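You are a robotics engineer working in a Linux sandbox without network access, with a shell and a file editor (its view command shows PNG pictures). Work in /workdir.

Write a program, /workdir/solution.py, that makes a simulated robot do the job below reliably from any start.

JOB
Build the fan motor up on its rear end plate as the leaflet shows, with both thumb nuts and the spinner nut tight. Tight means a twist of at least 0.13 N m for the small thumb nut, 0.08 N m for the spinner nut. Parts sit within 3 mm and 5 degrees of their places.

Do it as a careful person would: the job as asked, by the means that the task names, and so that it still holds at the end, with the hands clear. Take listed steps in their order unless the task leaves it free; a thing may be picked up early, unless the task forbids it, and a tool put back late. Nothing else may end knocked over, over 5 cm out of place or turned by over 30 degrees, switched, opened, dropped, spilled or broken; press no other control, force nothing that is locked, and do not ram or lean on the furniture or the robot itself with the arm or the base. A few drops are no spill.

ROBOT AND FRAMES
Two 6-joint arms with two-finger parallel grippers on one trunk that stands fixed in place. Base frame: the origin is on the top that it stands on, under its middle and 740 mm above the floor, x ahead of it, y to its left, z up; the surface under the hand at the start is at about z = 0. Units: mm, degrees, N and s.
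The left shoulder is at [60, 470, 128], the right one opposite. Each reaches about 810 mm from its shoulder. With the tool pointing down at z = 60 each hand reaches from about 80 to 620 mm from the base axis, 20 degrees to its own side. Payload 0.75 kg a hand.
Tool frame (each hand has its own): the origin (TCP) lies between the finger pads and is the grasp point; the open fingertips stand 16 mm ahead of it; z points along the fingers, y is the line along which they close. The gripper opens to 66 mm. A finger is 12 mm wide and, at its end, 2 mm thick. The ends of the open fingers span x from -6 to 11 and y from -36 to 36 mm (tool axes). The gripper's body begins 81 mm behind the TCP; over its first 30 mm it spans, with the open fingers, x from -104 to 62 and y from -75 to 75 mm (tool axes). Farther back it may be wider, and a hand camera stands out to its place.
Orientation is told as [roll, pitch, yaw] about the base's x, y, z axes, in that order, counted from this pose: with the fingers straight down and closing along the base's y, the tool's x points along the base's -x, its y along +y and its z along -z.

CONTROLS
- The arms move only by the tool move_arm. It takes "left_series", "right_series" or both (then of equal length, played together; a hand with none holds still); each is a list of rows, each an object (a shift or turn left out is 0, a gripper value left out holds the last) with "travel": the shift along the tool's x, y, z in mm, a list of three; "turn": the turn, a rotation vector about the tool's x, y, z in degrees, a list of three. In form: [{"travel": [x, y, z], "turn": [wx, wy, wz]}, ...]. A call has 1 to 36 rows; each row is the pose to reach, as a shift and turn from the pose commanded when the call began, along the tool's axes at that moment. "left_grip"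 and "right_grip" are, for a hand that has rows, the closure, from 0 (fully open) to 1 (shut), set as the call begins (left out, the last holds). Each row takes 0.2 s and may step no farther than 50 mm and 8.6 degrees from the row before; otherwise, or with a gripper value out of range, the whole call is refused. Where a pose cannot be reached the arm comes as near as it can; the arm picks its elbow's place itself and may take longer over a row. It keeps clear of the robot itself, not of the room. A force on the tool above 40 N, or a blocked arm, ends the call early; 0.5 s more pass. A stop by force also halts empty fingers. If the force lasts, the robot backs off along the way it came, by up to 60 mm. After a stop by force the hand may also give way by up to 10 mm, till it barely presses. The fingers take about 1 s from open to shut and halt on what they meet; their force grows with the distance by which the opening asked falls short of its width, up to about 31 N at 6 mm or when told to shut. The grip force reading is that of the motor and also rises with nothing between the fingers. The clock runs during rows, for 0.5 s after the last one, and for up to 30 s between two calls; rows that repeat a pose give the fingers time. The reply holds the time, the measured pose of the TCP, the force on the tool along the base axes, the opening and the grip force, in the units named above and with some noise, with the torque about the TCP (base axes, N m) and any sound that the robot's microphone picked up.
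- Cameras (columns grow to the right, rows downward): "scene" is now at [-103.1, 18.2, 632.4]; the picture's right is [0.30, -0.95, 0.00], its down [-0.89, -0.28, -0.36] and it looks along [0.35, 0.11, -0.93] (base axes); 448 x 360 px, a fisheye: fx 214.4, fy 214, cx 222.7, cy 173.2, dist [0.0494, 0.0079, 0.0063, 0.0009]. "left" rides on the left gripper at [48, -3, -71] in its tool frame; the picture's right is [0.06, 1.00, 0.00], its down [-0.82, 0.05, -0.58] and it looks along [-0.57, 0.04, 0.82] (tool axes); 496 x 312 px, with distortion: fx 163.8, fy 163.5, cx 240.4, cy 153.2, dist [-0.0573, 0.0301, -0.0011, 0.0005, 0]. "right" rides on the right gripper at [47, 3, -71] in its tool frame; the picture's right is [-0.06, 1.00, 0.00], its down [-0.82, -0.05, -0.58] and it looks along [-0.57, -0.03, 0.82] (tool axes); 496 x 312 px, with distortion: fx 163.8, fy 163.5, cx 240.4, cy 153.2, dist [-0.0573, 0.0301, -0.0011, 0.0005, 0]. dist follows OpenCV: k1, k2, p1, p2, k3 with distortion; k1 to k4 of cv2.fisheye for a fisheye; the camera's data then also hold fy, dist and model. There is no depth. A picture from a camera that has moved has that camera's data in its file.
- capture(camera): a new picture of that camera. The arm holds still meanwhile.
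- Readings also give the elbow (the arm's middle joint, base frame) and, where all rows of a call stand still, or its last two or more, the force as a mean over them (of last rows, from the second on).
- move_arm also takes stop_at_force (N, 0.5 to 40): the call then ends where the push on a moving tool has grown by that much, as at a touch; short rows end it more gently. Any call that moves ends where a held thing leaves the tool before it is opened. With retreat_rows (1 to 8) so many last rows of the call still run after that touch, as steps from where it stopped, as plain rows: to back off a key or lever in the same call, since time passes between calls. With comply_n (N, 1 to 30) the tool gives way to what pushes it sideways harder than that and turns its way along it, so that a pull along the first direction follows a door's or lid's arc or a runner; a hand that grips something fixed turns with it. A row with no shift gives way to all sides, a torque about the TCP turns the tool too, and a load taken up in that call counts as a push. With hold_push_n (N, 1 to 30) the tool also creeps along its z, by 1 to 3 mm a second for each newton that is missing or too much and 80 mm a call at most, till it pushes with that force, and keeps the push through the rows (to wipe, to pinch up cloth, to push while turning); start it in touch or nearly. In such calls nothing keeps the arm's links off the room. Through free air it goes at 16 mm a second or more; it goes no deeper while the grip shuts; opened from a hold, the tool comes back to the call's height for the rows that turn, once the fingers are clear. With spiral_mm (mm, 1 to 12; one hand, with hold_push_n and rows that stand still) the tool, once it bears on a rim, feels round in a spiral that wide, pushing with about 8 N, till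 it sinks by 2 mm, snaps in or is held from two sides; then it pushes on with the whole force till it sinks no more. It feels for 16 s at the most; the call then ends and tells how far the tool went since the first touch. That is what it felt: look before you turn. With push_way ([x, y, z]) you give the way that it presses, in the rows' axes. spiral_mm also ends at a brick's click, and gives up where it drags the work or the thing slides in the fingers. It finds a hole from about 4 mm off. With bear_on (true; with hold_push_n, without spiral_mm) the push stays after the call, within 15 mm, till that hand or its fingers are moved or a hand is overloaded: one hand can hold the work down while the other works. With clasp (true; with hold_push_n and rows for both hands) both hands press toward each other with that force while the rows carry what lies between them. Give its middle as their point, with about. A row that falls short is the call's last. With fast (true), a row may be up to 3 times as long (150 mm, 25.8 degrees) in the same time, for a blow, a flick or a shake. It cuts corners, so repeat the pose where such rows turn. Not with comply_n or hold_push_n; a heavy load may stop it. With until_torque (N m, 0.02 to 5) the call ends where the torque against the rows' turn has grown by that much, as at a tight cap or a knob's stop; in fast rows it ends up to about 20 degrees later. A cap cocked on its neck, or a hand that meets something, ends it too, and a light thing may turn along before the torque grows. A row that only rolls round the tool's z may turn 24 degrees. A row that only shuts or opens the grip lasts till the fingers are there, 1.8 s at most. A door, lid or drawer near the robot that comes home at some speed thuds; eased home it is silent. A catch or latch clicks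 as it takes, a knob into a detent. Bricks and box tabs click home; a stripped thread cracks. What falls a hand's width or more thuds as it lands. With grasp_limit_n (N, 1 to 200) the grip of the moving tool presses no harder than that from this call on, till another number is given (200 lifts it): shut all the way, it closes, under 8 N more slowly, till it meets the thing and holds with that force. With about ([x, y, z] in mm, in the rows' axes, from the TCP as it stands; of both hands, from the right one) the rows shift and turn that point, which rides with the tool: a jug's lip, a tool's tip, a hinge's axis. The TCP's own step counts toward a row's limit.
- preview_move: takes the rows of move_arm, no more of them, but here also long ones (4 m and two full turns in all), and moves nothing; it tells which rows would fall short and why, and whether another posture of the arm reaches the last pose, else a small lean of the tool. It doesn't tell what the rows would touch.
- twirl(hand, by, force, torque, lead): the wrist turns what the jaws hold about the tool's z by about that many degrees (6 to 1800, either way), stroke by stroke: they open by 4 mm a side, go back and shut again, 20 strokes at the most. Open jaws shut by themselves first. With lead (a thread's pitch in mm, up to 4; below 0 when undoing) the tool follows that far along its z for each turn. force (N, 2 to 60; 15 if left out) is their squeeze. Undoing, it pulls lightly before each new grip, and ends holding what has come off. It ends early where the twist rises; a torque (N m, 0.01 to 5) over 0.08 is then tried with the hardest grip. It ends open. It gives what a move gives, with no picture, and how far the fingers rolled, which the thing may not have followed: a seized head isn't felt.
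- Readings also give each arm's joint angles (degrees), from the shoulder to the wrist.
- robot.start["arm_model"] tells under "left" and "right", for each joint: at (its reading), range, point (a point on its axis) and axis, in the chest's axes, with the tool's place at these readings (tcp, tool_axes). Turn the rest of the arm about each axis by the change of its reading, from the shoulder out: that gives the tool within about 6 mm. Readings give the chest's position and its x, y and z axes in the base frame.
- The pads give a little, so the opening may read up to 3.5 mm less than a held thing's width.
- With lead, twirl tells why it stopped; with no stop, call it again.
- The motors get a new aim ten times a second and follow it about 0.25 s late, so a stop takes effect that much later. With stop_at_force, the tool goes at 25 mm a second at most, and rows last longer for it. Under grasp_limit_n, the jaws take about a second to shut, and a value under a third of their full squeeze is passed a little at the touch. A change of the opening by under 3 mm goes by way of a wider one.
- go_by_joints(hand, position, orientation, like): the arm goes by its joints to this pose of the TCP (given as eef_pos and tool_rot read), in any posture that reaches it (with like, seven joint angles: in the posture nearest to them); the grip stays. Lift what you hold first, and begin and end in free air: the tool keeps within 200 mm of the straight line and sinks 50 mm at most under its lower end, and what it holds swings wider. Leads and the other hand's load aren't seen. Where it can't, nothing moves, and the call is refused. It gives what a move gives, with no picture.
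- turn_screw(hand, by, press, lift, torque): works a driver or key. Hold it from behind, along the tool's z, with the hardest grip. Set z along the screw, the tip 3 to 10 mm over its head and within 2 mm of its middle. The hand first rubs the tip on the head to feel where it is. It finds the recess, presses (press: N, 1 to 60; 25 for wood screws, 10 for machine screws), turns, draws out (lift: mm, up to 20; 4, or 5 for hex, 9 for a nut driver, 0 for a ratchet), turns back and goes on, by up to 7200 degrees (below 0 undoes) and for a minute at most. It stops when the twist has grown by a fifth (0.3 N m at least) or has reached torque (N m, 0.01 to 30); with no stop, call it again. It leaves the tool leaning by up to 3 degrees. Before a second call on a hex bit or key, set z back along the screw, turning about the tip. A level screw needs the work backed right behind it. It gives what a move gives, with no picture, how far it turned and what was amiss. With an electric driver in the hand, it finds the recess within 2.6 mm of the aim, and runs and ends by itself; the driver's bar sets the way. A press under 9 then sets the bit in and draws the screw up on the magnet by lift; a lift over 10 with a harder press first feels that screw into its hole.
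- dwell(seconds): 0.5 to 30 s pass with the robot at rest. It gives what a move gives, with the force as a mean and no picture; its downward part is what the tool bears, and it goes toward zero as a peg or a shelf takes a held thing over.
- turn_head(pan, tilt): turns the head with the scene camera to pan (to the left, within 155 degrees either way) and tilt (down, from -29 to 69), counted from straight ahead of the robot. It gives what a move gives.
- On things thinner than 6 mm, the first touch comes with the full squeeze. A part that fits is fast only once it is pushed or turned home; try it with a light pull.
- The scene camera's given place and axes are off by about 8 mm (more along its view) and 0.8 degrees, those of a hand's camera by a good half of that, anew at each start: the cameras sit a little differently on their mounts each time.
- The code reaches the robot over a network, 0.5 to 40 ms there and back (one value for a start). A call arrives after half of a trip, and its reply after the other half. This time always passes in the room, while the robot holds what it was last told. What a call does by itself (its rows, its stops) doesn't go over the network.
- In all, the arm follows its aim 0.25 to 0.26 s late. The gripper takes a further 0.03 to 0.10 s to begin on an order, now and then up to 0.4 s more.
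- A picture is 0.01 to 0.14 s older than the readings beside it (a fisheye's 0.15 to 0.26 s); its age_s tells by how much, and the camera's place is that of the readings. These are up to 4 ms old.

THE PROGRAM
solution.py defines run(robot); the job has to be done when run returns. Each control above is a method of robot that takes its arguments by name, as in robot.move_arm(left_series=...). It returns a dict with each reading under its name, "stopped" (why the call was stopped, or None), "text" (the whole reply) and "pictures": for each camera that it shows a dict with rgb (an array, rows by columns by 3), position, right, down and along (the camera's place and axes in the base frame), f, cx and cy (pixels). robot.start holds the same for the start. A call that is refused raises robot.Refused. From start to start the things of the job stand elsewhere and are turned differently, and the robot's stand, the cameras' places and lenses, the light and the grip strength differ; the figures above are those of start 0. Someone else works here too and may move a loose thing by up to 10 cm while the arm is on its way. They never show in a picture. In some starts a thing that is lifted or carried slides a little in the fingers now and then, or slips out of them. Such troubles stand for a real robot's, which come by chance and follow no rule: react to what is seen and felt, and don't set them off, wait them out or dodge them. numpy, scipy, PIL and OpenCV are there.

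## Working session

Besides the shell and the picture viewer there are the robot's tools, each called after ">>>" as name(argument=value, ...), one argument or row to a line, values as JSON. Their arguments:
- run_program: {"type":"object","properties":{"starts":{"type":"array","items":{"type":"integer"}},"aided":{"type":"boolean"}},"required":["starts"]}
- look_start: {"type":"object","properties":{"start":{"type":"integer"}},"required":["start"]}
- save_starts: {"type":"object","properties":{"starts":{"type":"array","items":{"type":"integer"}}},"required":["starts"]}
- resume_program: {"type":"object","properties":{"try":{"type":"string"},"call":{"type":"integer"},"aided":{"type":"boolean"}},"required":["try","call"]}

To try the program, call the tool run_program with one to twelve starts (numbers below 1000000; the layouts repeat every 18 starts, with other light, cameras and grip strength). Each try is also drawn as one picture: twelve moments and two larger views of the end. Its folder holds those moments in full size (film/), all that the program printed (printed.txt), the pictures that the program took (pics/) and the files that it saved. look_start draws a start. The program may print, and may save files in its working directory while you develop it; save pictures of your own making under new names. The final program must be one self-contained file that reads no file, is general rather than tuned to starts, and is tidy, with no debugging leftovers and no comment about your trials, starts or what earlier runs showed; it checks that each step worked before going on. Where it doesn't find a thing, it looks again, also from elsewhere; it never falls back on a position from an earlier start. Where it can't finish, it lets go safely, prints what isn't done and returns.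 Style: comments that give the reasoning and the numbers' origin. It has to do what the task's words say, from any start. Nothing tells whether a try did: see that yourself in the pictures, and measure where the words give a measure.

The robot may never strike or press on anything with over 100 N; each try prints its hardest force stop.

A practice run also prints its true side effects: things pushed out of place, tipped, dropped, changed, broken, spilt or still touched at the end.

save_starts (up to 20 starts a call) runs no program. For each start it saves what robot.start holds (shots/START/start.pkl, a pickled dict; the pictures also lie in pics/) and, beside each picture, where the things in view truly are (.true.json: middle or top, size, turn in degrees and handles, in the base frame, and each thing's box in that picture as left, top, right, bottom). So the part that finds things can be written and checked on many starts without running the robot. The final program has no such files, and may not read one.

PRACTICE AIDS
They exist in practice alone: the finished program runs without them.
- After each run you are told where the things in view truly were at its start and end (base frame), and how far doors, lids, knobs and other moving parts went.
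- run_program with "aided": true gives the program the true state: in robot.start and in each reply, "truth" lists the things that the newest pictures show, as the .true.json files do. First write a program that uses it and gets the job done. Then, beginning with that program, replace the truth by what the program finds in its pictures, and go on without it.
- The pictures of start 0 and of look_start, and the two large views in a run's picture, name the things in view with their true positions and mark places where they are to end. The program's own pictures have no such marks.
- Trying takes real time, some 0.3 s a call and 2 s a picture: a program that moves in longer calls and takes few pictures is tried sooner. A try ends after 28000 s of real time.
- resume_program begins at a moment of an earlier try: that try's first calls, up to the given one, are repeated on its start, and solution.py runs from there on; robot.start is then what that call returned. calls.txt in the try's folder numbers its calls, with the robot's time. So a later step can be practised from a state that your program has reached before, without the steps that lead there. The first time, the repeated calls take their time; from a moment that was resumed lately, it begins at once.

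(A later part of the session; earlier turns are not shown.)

```bash
cd /workdir; cat src/k_bench.py src/h_arm.py; cat t59.py; ls runs | tail -12; cat runs/032_start112/printed.txt
```

```text
# ------------------------------------------------------------------ planning

TABLE = np.array([[-40.0, -440.0], [620.0, 600.0]])     # the corners of what the hands can reach of it
WORK_YAW = -45.0        # against the rear plate: the fingers then open across the line of studs and shaft


def mid_table(tip):
    """The nearest point where the hand can turn, clear of the mast, the leaflet and the arms' feet."""
    return np.clip(tip, [200, -320, 0], [380, 320, 500])


def out_of_reach(places):
    """How far places lie beyond where the left hand, which builds the motor, grips with ease from above."""
    return np.linalg.norm(places - shoulder("left")[:2], axis=-1) - 550


@dataclass
class Grasp:
    arm: Arm
    axes: np.ndarray
    opening: float
    direct: bool        # whether the part can go onto the motor in this grip
    room: float
    merit: float


class Bench:
    """What is known to stand where, and the ways of the hands among it."""

    def __init__(self):
        self.wanted = [step.kind for step in STEPS]     # the kinds that are still loose
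        self.loose = {}                 # the parts found of them, with their merits
        self.built = []                 # the rear end plate and the parts on it
        self.tall = np.zeros((0, 3))    # spots on high things, such as the leaflets
        self.clutter = np.zeros((0, 2))     # edges of low things, such as the wooden rests
        self.doubted = []               # sightings that did not hold from near
        self.faint = []                 # parts that were taken for gone
        self.tried = []                 # parts, with the axes of the hand that went for them

    def place_of(self, step):
        return Thing(step.kind, self.built[0].at(*step.at, step.seat), self.built[0].axes)

    def things(self, without=None):
        return [thing for thing in self.built + list(self.loose) if thing is not without]

    def obstacles(self, without=None):
        return np.vstack([OWN_PARTS, self.tall] + [thing.cloud() for thing in self.things(without)])

    def note_tall(self, points):
        for thing in self.things():
            points = points[~covers(thing, points, 12)]
        points = points[points[:, 2] > 30]
        # A spot with no neighbours is a mismatch.
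        self.tall = points[KDTree(points).query_ball_point(points, 30, return_length=True) >= 3]

    def note_clutter(self, patch):
        # The table's grain stays under 0.3.
        edges = np.max([abs(patch.edges(level)) for level in (9, RAIL, 26)], axis=0)
        points = patch.place(np.argwhere(edges[::2, ::2] > 0.4) * 2)
        for thing in self.loose:
            points = points[~covers(thing, points, 10 if thing.kind.large else 6)]
        inside = ((self.clutter >= patch.low) & (self.clutter < patch.place(patch.size))).all(1)
        self.clutter = np.vstack([self.clutter[~inside], points])

    def missing(self, view):
        """The loose parts that a view should show well, and does not."""
        gone = []
        for thing in self.loose:
            if (np.linalg.norm(view.position - thing.position) < 320 and nearest_views([view], thing, 1)
                    and not any(alike(thing, other) for other in self.faint)):
                others = [other for other in self.things(thing) if np.linalg.norm(other.position - thing.position) < 200]
                # Parts that are there score 0.4 or more, the bare table 0.3 at most.
                if (len(thing.edges(view, others)[0]) > 0.7 * len(thing.edges(view)[0])
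                        and search(thing, [view], 5, others=others)[1] < 0.33):
                    gone.append(thing)
        return gone

    def carry_height(self, arm):
        """A height at which the fingertips, and what hangs below them, pass over all parts."""
        hang = arm.held.kind.grip + 0.3 * np.ptp(arm.held.cloud()[:, 0]) / 2 if arm.held else 0
        return max([170] + [thing.position[2] + thing.kind.height + 16 + hang for thing in self.things()])

    def room_at(self, arm, thing, axes, opening, obstacles):
        """How clear the hand stays as it comes to a part and grips it; None where it cannot get there."""
        tip, above = thing.at(z=thing.kind.grip), thing.at(z=thing.kind.height + 22)
        wrist, foot = (tip - axes[:, 2] * HAND)[:2], shoulder(arm.side)[:2]
        # The forearm, some 70 mm wide, must pass the mast, and the hand's body the low things.
        if (not arm.reaches(tip, axes) or np.linalg.norm(np.linspace(foot, wrist, 40), axis=1).min() < 78
                or (tip + BODY_CORNERS @ axes.T)[..., 2].min() < 32):
            return None
        high = np.r_[tip[:2], 180]
        poses = [(tip, opening), (tip, thing.kind.width), (above, min(FULL_OPENING, thing.kind.width + 36))]
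        poses += [(point, FULL_OPENING) for point in np.linspace(high, mid_table(high), 3)]
        return min(clearance(point, arm.leaned(point, axes), width, obstacles) for point, width in poses)

    def grasps(self, arm, thing, yaws, pitches, obstacles):
        kind = thing.kind
        obstacles = obstacles[np.linalg.norm(obstacles[:, :2] - thing.position[:2], axis=1) < 280]
        clutter = self.clutter[np.linalg.norm(self.clutter - thing.position[:2], axis=1) < 60] - thing.position[:2]
        for yaw in yaws:
            for pitch in pitches:
                axes = thing.axes @ tool_axes(yaw - thing.yaw(), pitch)
                for gap in (16, 9):
                    opening = min(FULL_OPENING, kind.width + gap)
                    room = self.room_at(arm, thing, axes, opening, obstacles)
                    if room is None:
                        break
                    along, across = abs(clutter @ about_z(yaw)[:2, :2]).T
                    under = ((along < 10) & (across > kind.width / 2) & (across < opening / 2 + 8)).sum()
                    lowest = thing.at(z=kind.grip)[2] - abs(axes[2, 1]) * opening / 2 - abs(axes[2, 0]) * 6
                    direct = arm.side == "left" and pitch == 0
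                    failures = sum(alike(thing, other) and abs(axes[:, 1] @ old[:, 1]) > 0.85 for other, old in self.tried)
                    # Room counts up to 9 mm; clutter under the fingers, a detour and an odd pose count against it.
                    merit = (min(room, 9) + 0.03 * room - 0.25 * under - 0.15 * abs(pitch) - 4 * (not direct) - 2 * (gap < 16)
                             + 2 * min(lowest, 0) - abs(arm.joints(thing.position, axes)[5]) / 120 - 3 * failures)
                    yield Grasp(arm, axes, opening, direct, room, merit)
                    if room > 7:
                        break

    def spots(self, thing, side):
        """Free places in this hand's reach. Those away from the motor and within the left hand's reach come first."""
        places = np.array([(x, y) for x in range(110, 430, 10) for y in range(-260, 400, 10)], float)
        reach = np.linalg.norm(places - shoulder(side)[:2], axis=1)
        # Nearer to the left shoulder than 285 mm, the left hand cannot take a tall part from above.
        places = places[(reach > 240) & (reach < 570) & (np.linalg.norm(places - shoulder("left")[:2], axis=1) > 285)]
        radius = np.linalg.norm(thing.cloud()[:, :2] - thing.position[:2], axis=1).max()
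        room = KDTree(np.vstack([self.obstacles(thing)[:, :2], self.clutter])).query(places)[0] - radius
        near = np.maximum(0, 150 - np.linalg.norm(places - self.built[0].position[:2], axis=1))
        merit = np.minimum(room, 40) - 0.3 * near - 0.02 * np.linalg.norm(places - thing.position[:2], axis=1)
        merit -= np.where(out_of_reach(places) > 0, 60 + out_of_reach(places), 0)
        return [places[i] for i in np.argsort(-merit) if room[i] > 4]


# ---------------------------------------------------------------------- arms

# Friction holds each joint back by about this much (degrees) on its way.
SLACK = np.array([0.27, 0.55, 0.45, 0.3, 0.12, 0.27])
STRAIGHTEST = 26.0          # the elbow's reading; at 11 degrees the arm is stretched out


class Trouble(Exception):
    """A step did not work."""


class Lost(Trouble):
    """A part is not to be found, so that another try would not help."""


class Arm:
    """Moves one arm by the true pose of its fingertips, making up for friction and sag."""

    def __init__(self, robot, side):
        self.robot, self.side, self.errors = robot, side, Errors(side)
        self.lead = np.zeros(6)         # how far each joint's command is ahead of the joint
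        self.held = None                # the thing in the fingers, told in the frame of their tips
        self.gripped = None             # the same, as it was when they closed on it
        self.read(robot.start)

    def read(self, reply):
        roll, pitch, yaw = reply[self.side + "_tool_rot"]
        self.q = inverse(self.side, np.array(reply[self.side + "_eef_pos"]), tool_axes(yaw, pitch, roll))
        position, self.axes = self.errors.tool(self.q)
        self.tip = position + self.axes @ TIP
        self.opening = reply[self.side + "_grip_width"]
        self.reply = reply
        return reply

    def joints(self, tip, axes):
        return self.errors.joints(tip - axes @ TIP, axes)

    def at_ease(self, q):
        """Whether the elbow is neither stretched out nor folded onto the arm's foot, and stays over the table.

        A wall may stand beside its left edge, so the left upper arm (300 mm) may lean 60 mm that way."""
        return STRAIGHTEST < q[2] < 146 and (self.side == "right" or np.prod(np.sin(np.radians(q[:2]))) > -0.2)

    def reaches(self, tip, axes):
        """Whether the pose can be had at ease, with the wrist clear of its stops."""
        q = self.joints(tip, axes)
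        return self.at_ease(q) and abs(q[3]) < 80 and 15 < q[4] < 122 and abs(q[5]) < 165

    def leaned(self, tip, axes):
        """These axes, leaning to or from the shoulder as far as it takes to be at ease at the point."""
        outward = (tip - shoulder(self.side)) * [1, 1, 0]
        hinge = np.cross(outward, UP) / np.linalg.norm(outward)
        choices = (turn(angle * hinge) @ axes for angle in sorted(range(-42, 43, 2), key=abs))
        return next((choice for choice in choices if self.at_ease(self.joints(tip, choice))), axes)

    def draw_in(self):
        """An arm that is stretched out cannot be steered along lines, so it is bent by its joints."""
        if self.q[2] < STRAIGHTEST:
            position, axes = forward(self.side, self.q)
            inward = (shoulder(self.side) - position) * [1, 1, 0]
            position = position + 80 * inward / np.linalg.norm(inward)
            like = np.insert(inverse(self.side, position, axes), 2, 0)
            self.read(self.robot.go_by_joints(hand=self.side, position=position.tolist(), like=like.tolist(),
                                              orientation=list(self.reply[self.side + "_tool_rot"])))
            self.lead = np.zeros(6)

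    def command(self, q, lead):
        """The commanded pose that leaves the joints at q; the shoulder and elbow sag by half a degree."""
        return forward(self.side, q + lead - np.array([0, 0.45, 0.45, 0, 0, 0]) * gravity(self.side, q))

    def rows(self, poses):
        start, start_axes = self.command(self.q, self.lead)
        rows = [np.zeros(6)]
        for position, axes in poses:
            row = np.r_[(position - start) @ start_axes, turn_between(start_axes, axes) @ start_axes]
            # A row may step 50 mm and 8.6 degrees at most.
            far = np.linalg.norm(row[:3] - rows[-1][:3]) / 49
            wide = np.linalg.norm(turn_between(turn(rows[-1][3:]), turn(row[3:]))) / 8.4
            rows += list(np.linspace(rows[-1], row, int(max(far, wide)) + 2)[1:])
        return [{"travel": row[:3].tolist(), "turn": row[3:].tolist()} for row in rows[1:]]

    def send(self, rows, opening=None, **options):
        options[self.side + "_series"] = rows
        if opening is not None:
            options[self.side + "_grip"] = float(np.clip(1 - opening / FULL_OPENING, 0, 1))
        self.read(self.robot.move_arm(**options))
        if self.reply["stopped"]:
            self.lead = np.zeros(6)     # a stop sets the command to where the arm is
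            raise Trouble(self.reply["stopped"])

    def follow(self, path, **options):
        """Goes through a list of joint angles, each joint's command leading by its friction."""
        # 26 rows turn by less than half a circle, so their rotation vectors do not flip.
        for first in range(0, len(path), 26):
            lead, start, last, poses = self.lead, self.q, self.q, []
            for q in path[first:first + 26]:
                lead, last = np.where(abs(q - last) > 0.03, np.sign(q - last) * SLACK, lead), q
                poses.append(self.command(q, lead))
            self.send(self.rows(poses), **options)
            # Where a joint stops is partly chance, so only half of its miss is put down to the command.
            blame = np.where(abs(last - start) > 0.3, 0.5, 0)
            self.lead = np.clip(lead - (1 - blame) * (self.q - last), -2 * SLACK, 2 * SLACK)

    def path(self, poses, step=35.0):
        """Joint angles along straight lines through the poses (tip, axes), a row apart."""
        path, tip, axes = [], self.tip, self.axes
        for next_tip, next_axes in poses:
            turning = turn_between(axes, next_axes)
            if abs(turning[2]) > 60:
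                # The wrist has stops, so a wide turn goes the way that its joint can.
                rolled = (self.joints(next_tip, next_axes) - self.joints(tip, axes))[5] * SIGN[self.side]
                if rolled * turning[2] < 0:
                    turning = turning * (1 - 360 / np.linalg.norm(turning))
            count = int(max(1, np.ceil(np.linalg.norm(next_tip - tip) / step), np.ceil(np.linalg.norm(turning) / 6.5)))
            for part in np.arange(1, count + 1) / count:
                point = tip + (next_tip - tip) * part
                path.append(self.joints(point, self.leaned(point, turn(turning * part) @ axes)))
            tip, axes = next_tip, next_axes
        return path

    def go(self, *poses, step=35.0, rest=1, **options):
        path = self.path(poses, step)
        self.follow(path + path[-1:] * rest, **options)
        if np.linalg.norm(self.tip - poses[-1][0]) > 15:
            self.lead = np.zeros(6)
            raise Trouble(f"the {self.side} hand fell short of its pose")

    def rest(self, rows=2, **options):
        self.send([{"travel": [0, 0, 0]}] * rows, **options)

    def roll(self, angle, pace=23.5, wait=0, **options):
        """Turns the hand about its own axis, clockwise as seen from above, after waiting for some rows."""
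        count, before = int(abs(angle) / pace) + 1, self.q
        steps = [0] * wait + [angle * i / count for i in range(1, count + 1)] + [angle]
        self.send([{"turn": [0, 0, float(step)]} for step in steps], **options)
        self.lead = np.r_[(self.lead + before - self.q)[:5], np.sign(self.q - before)[5] * SLACK[5]]

    def roll_to(self, axes, **options):
        self.roll(SIGN[self.side] * (self.q - self.joints(self.tip, axes))[5], **options)

    def twist(self, angle, limit):
        """Rolls against a resistance. Tells whether the torque grew by the limit (N m), if there is one."""
        try:
            self.roll(angle, **({"pace": 2.5, "until_torque": limit} if limit else {"pace": 21}))
        except Trouble as stop:
            return "torque grew" in str(stop)
        return False

    def borne(self):
        """The upward force on the hand. Sinking through free air it reads 1 to 4 N, which is friction."""
        return self.reply[self.side + "_force"][2]

    def settle(self, tip, axes, tolerance=0.7, tries=5, rise=7.0):
        """Comes down onto a pose. Joints that stick cannot be nudged, so a miss means a new approach."""
        goal = self.joints(tip, axes)
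        above = self.joints(tip + rise * UP, axes)
        way = np.r_[1, 1, 1, 1, np.sign(goal - above)[4], 1]
        # Joints that the descent does not move are backed off by enough to take up their slack.
        above = goal - way * np.maximum(way * (goal - above), [0.2, 0.4, 0.4, 0.6, 0.4, 0.8])
        for attempt in range(tries):
            poses = [self.command(above, -way * SLACK)] * 2
            poses += [self.command(goal + (above - goal) * left, way * SLACK) for left in (0.75, 0.5, 0.25, 0, 0)]
            self.send(self.rows(poses))
            off = self.tip - tip
            touches = off[2] > 2.5 and self.borne() > 6
            self.lead = way * SLACK - (self.q - goal) * (1 if touches else 0.5 if attempt else 0.3)
            if touches or (np.hypot(off[0], off[1]) < tolerance and abs(off[2]) < 2 * tolerance):
                break
        return off

    def strain(self, path, lead, **options):
        """Commands joint angles that the arm may be kept from. What it falls short by stays in the lead."""
        self.send(self.rows([self.command(q, lead) for q in path]), **options)
        self.lead = path[-1] + lead - self.q

    def relax(self, **options):
        """Takes the strain off: the command goes to where the arm is, and friction keeps the arm there."""
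        self.strain([self.q], np.zeros(6), **options)

    def press(self, force):
        """Strains against the fixed thing in the fingers, till the hand pushes with this force (base axes)."""
        tip, axes, way, missing = self.tip, self.axes, np.zeros(3), force
        directions = [part / np.linalg.norm(part) for part in (force * [1, 1, 0], force * UP) if np.linalg.norm(part) > 1]
        for _ in range(6):
            if np.linalg.norm(missing) < 2.5:
                break
            # For each newton the arm gives by 0.42 mm or more on the line from the shoulder, and by 0.9 mm upright.
            way = way + missing * [0.42, 0.42, 0.9]
            self.strain(np.linspace(self.q + self.lead, self.joints(tip + way, axes), 4)[[1, 2, 3, 3, 3]], np.zeros(6))
            note("press", way, self.tip - tip, self.reply[self.side + "_force"], quiet=True)  #dev
            if np.linalg.norm(self.tip - tip) > 18:
                raise Trouble("what the hand pushed on gave way")
            missing = sum((force + self.reply[self.side + "_force"]) @ direction * direction for direction in directions)

    def sink(self, height, step):
        """Lowers the fingertips, step by step, to a height or till something stops them.

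        The joints give by 1.2 mm for each newton, so what stops the hand is pressed with a few newtons only."""
        aim, axes, lead, extra = self.tip, self.axes, np.clip(self.lead, -SLACK, SLACK), 0
        while self.tip[2] > height + 1.5:
            before = self.tip[2]
            # Sideways the aim gives way to what guides the hand.
            aim = np.r_[(aim + self.tip)[:2] / 2, max(before - step, height - 1) - extra]
            goal = self.joints(aim, axes)
            change = goal - self.joints(aim + UP, axes)
            lead = np.where(abs(change) > 0.02, np.sign(change) * SLACK, lead)
            self.strain([goal], lead)
            note("sink", self.tip - aim, self.tip[2], self.reply[self.side + "_force"], quiet=True)  #dev
            if before - self.tip[2] < 1.0:
                # Joints that merely stick come loose with a little more push.
                if self.borne() > 6.5 or extra > 4:
                    break
                extra += 1.5

    def tug(self):
        """Pulls upward with about 6 N. Tells whether the hand is held back."""
        self.relax()
        height, goal = self.tip[2], self.joints(self.tip + 7 * UP, self.axes)
        self.strain([goal] * 2, np.where(abs(goal - self.q) > 0.1, np.sign(goal - self.q) * SLACK, 0))
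        risen = self.tip[2] - height
        note("tug", risen, self.reply[self.side + "_force"])  #dev
        self.relax()
        return risen < 3.5

    def carried(self):
        return self.held.out_of(self.tip, self.axes)

    def upright(self, axes):
        """These axes, leaning as it takes to hold the thing upright."""
        return Rotation.align_vectors(UP, axes @ self.held.axes[:, 2])[0].as_matrix() @ axes

    def pose_for(self, foot, axes):
        """The hand's pose with these axes that puts the held thing's foot at a point."""
        return foot - axes @ self.held.position, axes

    def look(self):
        picture = self.robot.capture(camera=self.side)["pictures"][self.side]
        return View(picture, self.errors, self.q, self.opening)
from fin import *
import re
def test(V,name,lo=(200,-260),hi=(500,120)):
    t0=time.time(); f=find(Patch(V,lo,hi),[IMPELLER],{},[],[])
    for t,m in f.items():
        r=fit(t,nearest_views(V,t,8),[5,5,4,2,2,2],reaches=(4,3,2,1.5,1,1))[0]
        print(name,'z %.1f t %.0f m %.2f'%(t.position[2],t.tilt(),m),'refit z %.1f t %.0f'%(r.position[2],r.tilt()),'ASLANT'*int(levelled(t).tilt()>0),'ASLANT2'*int(levelled(r).tilt()>0),'%.1fs'%(time.time()-t0),flush=True)
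part=int(sys.argv[1])
for k,d in enumerate(sorted(glob.glob('runs/0[23]*_start*'))):
    run,n=map(int,re.findall(r'\d+',d))
    if run<29 or run>31 or k%2!=part: continue
    R=Run(run,n); test([R.view(i) for i in sorted(R.pics)[:len(LOOKOUTS)]],'%d/%d'%(run,n))
if part:
    F=Fin(32,112)
    for a,b in [(0,41),(191,200),(200,239),(241,250),(252,261),(263,272),(275,284),(286,295)]: test([F.view(i) for i in range(a,b)],'112:%d'%a)
031_start50
031_start6
032_start108
032_start109
032_start110
032_start111
032_start112
032_start113
032_start114
032_start115
032_start116
032_start117
Trying again, as stopped in row 8 (left hand): the held thing left the tool; the commanded pose is now the measured one.
Trying again, as the stator has slipped out of the fingers.
Trying again, as a red spacer was not where it had been.
Trying again, as stopped in row 9 (left hand): the held thing left the tool; the commanded pose is now the measured one.
Trying again, as the front end plate has slipped out of the fingers.
Trying again, as stopped in row 18 (left hand): the held thing left the tool; the commanded pose is now the measured one.
Trying again, as the impeller has slipped out of the fingers.
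Trying again, as the fingers did not close on the impeller as they should.
Trying again, as the fingers did not close on the impeller as they should.
Trying again, as the fingers did not close on the impeller as they should.
Trying again, as stopped in row 3 (left hand): the held thing left the tool; the commanded pose is now the measured one.
Trying again, as the impeller has slipped out of the fingers.
Trying again, as the fingers did not close on the impeller as they should.
Trying again, as stopped in row 6 (left hand): the held thing left the tool; the commanded pose is now the measured one.
Stopped, as the impeller could not be fitted. Not done: impeller, spinner nut
```

```bash
cd /workdir; ls runs/032_start112 | head; wc -l runs/032_start112/calls.txt; tail -150 runs/032_start112/calls.txt | cut -c1-200 | head -60; cat fin.py; cat t54.py; cat exp/log.py
```

```text
calls.txt
film
film.png
pics
printed.txt
solution.py
1495 runs/032_start112/calls.txt
1346 1990.8 s move_arm
1347 1990.8 s capture
1348 1995.2 s move_arm
1349 1995.2 s capture
1350 1997.0 s move_arm
1351 1997.0 s capture
1352 2002.8 s move_arm
1353 2004.5 s move_arm
1354 2004.5 s capture
1355 2009.2 s move_arm
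1356 2014.2 s move_arm
1357 2014.2 s capture
1358 2016.0 s move_arm
1359 2016.0 s capture
1360 2017.0 s move_arm
1361 2018.9 s move_arm
1362 2020.3 s move_arm
1363 2022.2 s move_arm
1364 2023.6 s move_arm
1365 2026.0 s move_arm
1366 2031.2 s move_arm
1367 2031.2 s capture
1368 2033.0 s move_arm
1369 2033.0 s capture
1370 2037.4 s move_arm
1371 2037.4 s capture
1372 2042.2 s move_arm
1373 2045.3 s move_arm
1374 2045.3 s capture
1375 2047.1 s move_arm
1376 2047.1 s capture
1377 2048.9 s move_arm
1378 2048.9 s capture
1379 2053.3 s move_arm
1380 2053.3 s capture
1381 2059.1 s move_arm
1382 2060.8 s move_arm
1383 2060.9 s capture
1384 2062.8 s move_arm
1385 2062.8 s capture
1386 2067.4 s move_arm
1387 2073.2 s move_arm
1388 2074.7 s move_arm
1389 2074.7 s capture
1390 2076.5 s move_arm
1391 2076.5 s capture
1392 2077.5 s move_arm
1393 2079.6 s move_arm
1394 2081.5 s move_arm
1395 2083.4 s move_arm
1396 2085.4 s move_arm
1397 2087.3 s move_arm
1398 2088.5 s move_arm
1399 2090.4 s move_arm
1400 2092.3 s move_arm
1401 2093.5 s move_arm
1402 2095.2 s move_arm
1403 2095.3 s capture
1404 2096.4 s move_arm
1405 2097.5 s move_arm
from dev import *
from t54 import pics
import os
class Fin:
    """A run of the final build, from its pictures alone."""
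    def __init__(s,run,n):
        s.P=pics(run,n); s.err={k:Errors(k) for k in SIGN}; f=f'/workdir/exp/fin{run}_{n}.pkl'
        if os.path.exists(f):
            for k,v in pickle.load(open(f,'rb')).items(): s.err[k].values=v
        else:
            V=[s.view(i) for i in range(len(LOOKOUTS))]
            c=Calibration(V,s.err); found=find(Patch(V,*TABLE),[FIXTURE]+Bench().wanted,{},[],[])
            c.add_landmarks([t for t,m in found.items() if m>.45 and t.kind is not PLATE])
            pickle.dump({k:e.values for k,e in s.err.items()},open(f,'wb'))
    def view(s,i,opening=66):
        c,t,f,j=s.P[i]; side='left' if 'left' in f.split('/')[-1] else 'right'
        A=np.array([j['right'],j['down'],j['along']]).T; A=Rotation.from_matrix(A).as_matrix(); p,M=MOUNT[side]
        ax=A@M.T; pos=np.array(j['position'])-ax@p
        return View({**j,'rgb':np.array(Image.open(f).convert('RGB'))},s.err[side],inverse(side,pos,ax),opening)
def tipof(v): return v.tool_position+v.tool_axes@TIP,v.tool_axes
import sys,glob,json,numpy as np,cv2
from PIL import Image
def pics(run,n):
    d=f'/workdir/runs/{run:03d}_start{n}'
    fs=sorted([f for f in glob.glob(d+'/pics/*.png') if '/000_' not in f],key=lambda f:int(f.split('/')[-1].split('_')[0]))
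    caps=[l.split() for l in open(d+'/calls.txt') if 'capture' in l]
    return [(int(c[0]),float(c[1]),f,json.load(open(f[:-4]+'.json'))) for c,f in zip(caps,fs)]
if __name__=='__main__':
    run,n=int(sys.argv[1]),int(sys.argv[2]); P=pics(run,n)
    if sys.argv[3]=='list':
        for i,(c,t,f,j) in enumerate(P):
            if float(sys.argv[4])<=t<=float(sys.argv[5]): print(i,c,t,f.split('_')[-1][0],np.round(j['position']),np.round(j['along'],2))
    else:
        ims=[]
        for i in map(int,sys.argv[3:]):
            im=np.array(Image.open(P[i][2]).convert('RGB')); cv2.putText(im,'%d t%.0f'%(i,P[i][1]),(4,16),0,.5,(255,255,0),1,cv2.LINE_AA); ims.append(im)
        while len(ims)%3: ims.append(ims[0]*0)
        Image.fromarray(np.vstack([np.hstack(ims[k:k+3]) for k in range(0,len(ims),3)])).save('/workdir/v.png')
import pickle, traceback, time
np.set_printoptions(precision=2, suppress=True, linewidth=400)
LOG = {"calls": [], "notes": []}
NOW = [0]
TEXT = open("log.txt", "w")


class Logged:
    """Counts the calls and keeps their readings."""
    def __init__(self, robot):
        self.robot, self.start, self.Refused = robot, robot.start, robot.Refused
        self.keep("start", {}, robot.start)

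    def keep(self, name, args, reply):
        r = {k: v for k, v in reply.items() if k not in ("pictures", "text", "arm_model")}
        NOW[0] = reply.get("time", NOW[0])
        lines = [l for l in reply.get("text", "").split("\n") if not l.startswith(("left_", "right_", "chest", "head", "time", "left joints", "right joints", "stops so"))]
        LOG["calls"].append((name, {k: v for k, v in args.items() if not k.endswith("series")}, r, lines))
        if name == "move_arm" and any(l.strip() for l in lines) and not reply.get("stopped"):
            note("said", " | ".join(lines)[:200], quiet=not any(w in reply["text"] for w in ("sound", "heard", "crack", "thud", "click")))

    def __getattr__(self, name):
        def call(**args):
            reply = getattr(self.robot, name)(**args)
            self.keep(name, args, reply)
            return reply
        return call

    def close(self):
        pickle.dump(LOG, open("log.pkl", "wb")); TEXT.flush()


def plain(x):
    if isinstance(x, Thing): return ("thing", x.kind.name, x.position.copy(), x.axes.copy())
    if isinstance(x, dict): return [(plain(k), plain(v)) for k, v in x.items()]
    if isinstance(x, (list, tuple)): return [plain(v) for v in x]
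    return x.copy() if isinstance(x, np.ndarray) else x if isinstance(x, (str, int, float, bool, np.number, np.bool_, type(None))) else str(x)


def shown(x):
    if isinstance(x, Thing): return "%s(%.1f %.1f %.1f%s%s)" % (x.kind.name.split()[-1] if x.kind is not SPINNER else "spinner", *x.position, " y%.0f" % x.yaw() if x.kind.square or x.kind is FIXTURE else "", " t%.1f" % min(x.tilt(), 180 - x.tilt()) if 0.5 < x.tilt() < 179.5 else "")
    if isinstance(x, dict): return " ".join(shown(k) + ":" + shown(v) for k, v in x.items())
    if isinstance(x, (list, tuple)): return "[" + " ".join(map(shown, x)) + "]"
    if isinstance(x, (float, np.floating)): return "%.2f" % x
    return str(x)


def note(tag, *args, quiet=False):
    call, now = len(LOG["calls"]) - 1, NOW[0]
    LOG["notes"].append((tag, call, plain(args)))
    print("%s%d %.0fs %s" % ("." * quiet, call, now, tag), *map(shown, args), file=TEXT, flush=True)
```

```bash
cd /workdir; for d in runs/02[3-9]_* runs/03*; do if grep -q -i -E "slipped|Stopped, as" $d/printed.txt 2>/dev/null; then echo "== $d"; grep -i -E "slipped|Stopped, as" $d/printed.txt | cut -c1-130; fi; done
```

```text
== runs/023_start11
Stopped, as stopped in row 4 (left hand): the arm was blocked; the commanded pose is now the measured one. Not done: bearing, slee
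== runs/023_start14
Stopped, as the sleeve could not be fitted. Not done: sleeve, sleeve, front end plate, washer, washer, thumb nut, thumb nut, blue 
== runs/023_start15
Stopped, as stopped in row 8 (left hand): the arm was blocked (upper arm on something outside); the commanded pose is now the meas
== runs/023_start16
Stopped, as the thumb nut could not be fitted. Not done: thumb nut, blue collar, impeller, spinner nut
== runs/023_start2
Stopped, as the spinner nut could not be fitted. Not done: spinner nut
== runs/023_start3
Stopped, as the front end plate could not be fitted. Not done: front end plate, washer, washer, thumb nut, thumb nut, blue collar,
== runs/023_start5
Stopped, as the sleeve could not be fitted. Not done: sleeve, front end plate, washer, washer, thumb nut, thumb nut, blue collar, 
== runs/023_start6
Stopped, as the thumb nut could not be fitted. Not done: thumb nut, blue collar, impeller, spinner nut
== runs/023_start7
Stopped, as the rotor could not be fitted. Not done: rotor, red spacer, bearing, sleeve, sleeve, front end plate, washer, washer, 
== runs/023_start8
Stopped, as the spinner nut could not be fitted. Not done: spinner nut
== runs/023_start9
Stopped, as the washer could not be fitted. Not done: washer, thumb nut, thumb nut, blue collar, impeller, spinner nut
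== runs/026_start6
Stopped, as the rotor could not be fitted. Not done: rotor, red spacer, bearing, sleeve, sleeve, front end plate, washer, washer, 
== runs/027_start0
Stopped, as the impeller could not be fitted. Not done: impeller, spinner nut
== runs/027_start10
Trying again, as the sleeve has slipped out of the fingers.
Trying again, as the spinner nut has slipped out of the fingers.
Stopped, as the spinner nut could not be fitted. Not done: spinner nut
== runs/027_start12
Trying again, as the spinner nut has slipped out of the fingers.
Stopped, as the spinner nut could not be fitted. Not done: spinner nut
== runs/027_start2
Stopped, as the spinner nut could not be fitted. Not done: spinner nut
== runs/027_start3
Trying again, as the front end plate has slipped out of the fingers.
Stopped, as the spinner nut could not be fitted. Not done: spinner nut
== runs/027_start5
Stopped, as the spinner nut could not be fitted. Not done: spinner nut
== runs/028_start3
Trying again, as the bearing has slipped out of the fingers.
Trying again, as the front end plate has slipped out of the fingers.
Trying again, as the thumb nut has slipped out of the fingers.
== runs/029_start8
Stopped, as the rotor could not be fitted. Not done: rotor, red spacer, bearing, sleeve, sleeve, front end plate, washer, washer, 
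== runs/030_start7
Trying again, as the front end plate has slipped out of the fingers.
== runs/030_start8
Stopped, as the thumb nut could not be fitted. Not done: thumb nut, thumb nut, blue collar, impeller, spinner nut
== runs/031_start49
Trying again, as the sleeve has slipped out of the fingers.
Trying again, as the thumb nut has slipped out of the fingers.
== runs/031_start6
Trying again, as the front end plate has slipped out of the fingers.
Trying again, as the front end plate has slipped out of the fingers.
== runs/032_start112
Trying again, as the stator has slipped out of the fingers.
Trying again, as the front end plate has slipped out of the fingers.
Trying again, as the impeller has slipped out of the fingers.
Trying again, as the impeller has slipped out of the fingers.
Stopped, as the impeller could not be fitted. Not done: impeller, spinner nut
== runs/032_start117
Stopped, as the rotor could not be fitted. Not done: rotor, red spacer, bearing, sleeve, sleeve, front end plate, washer, washer, 
```

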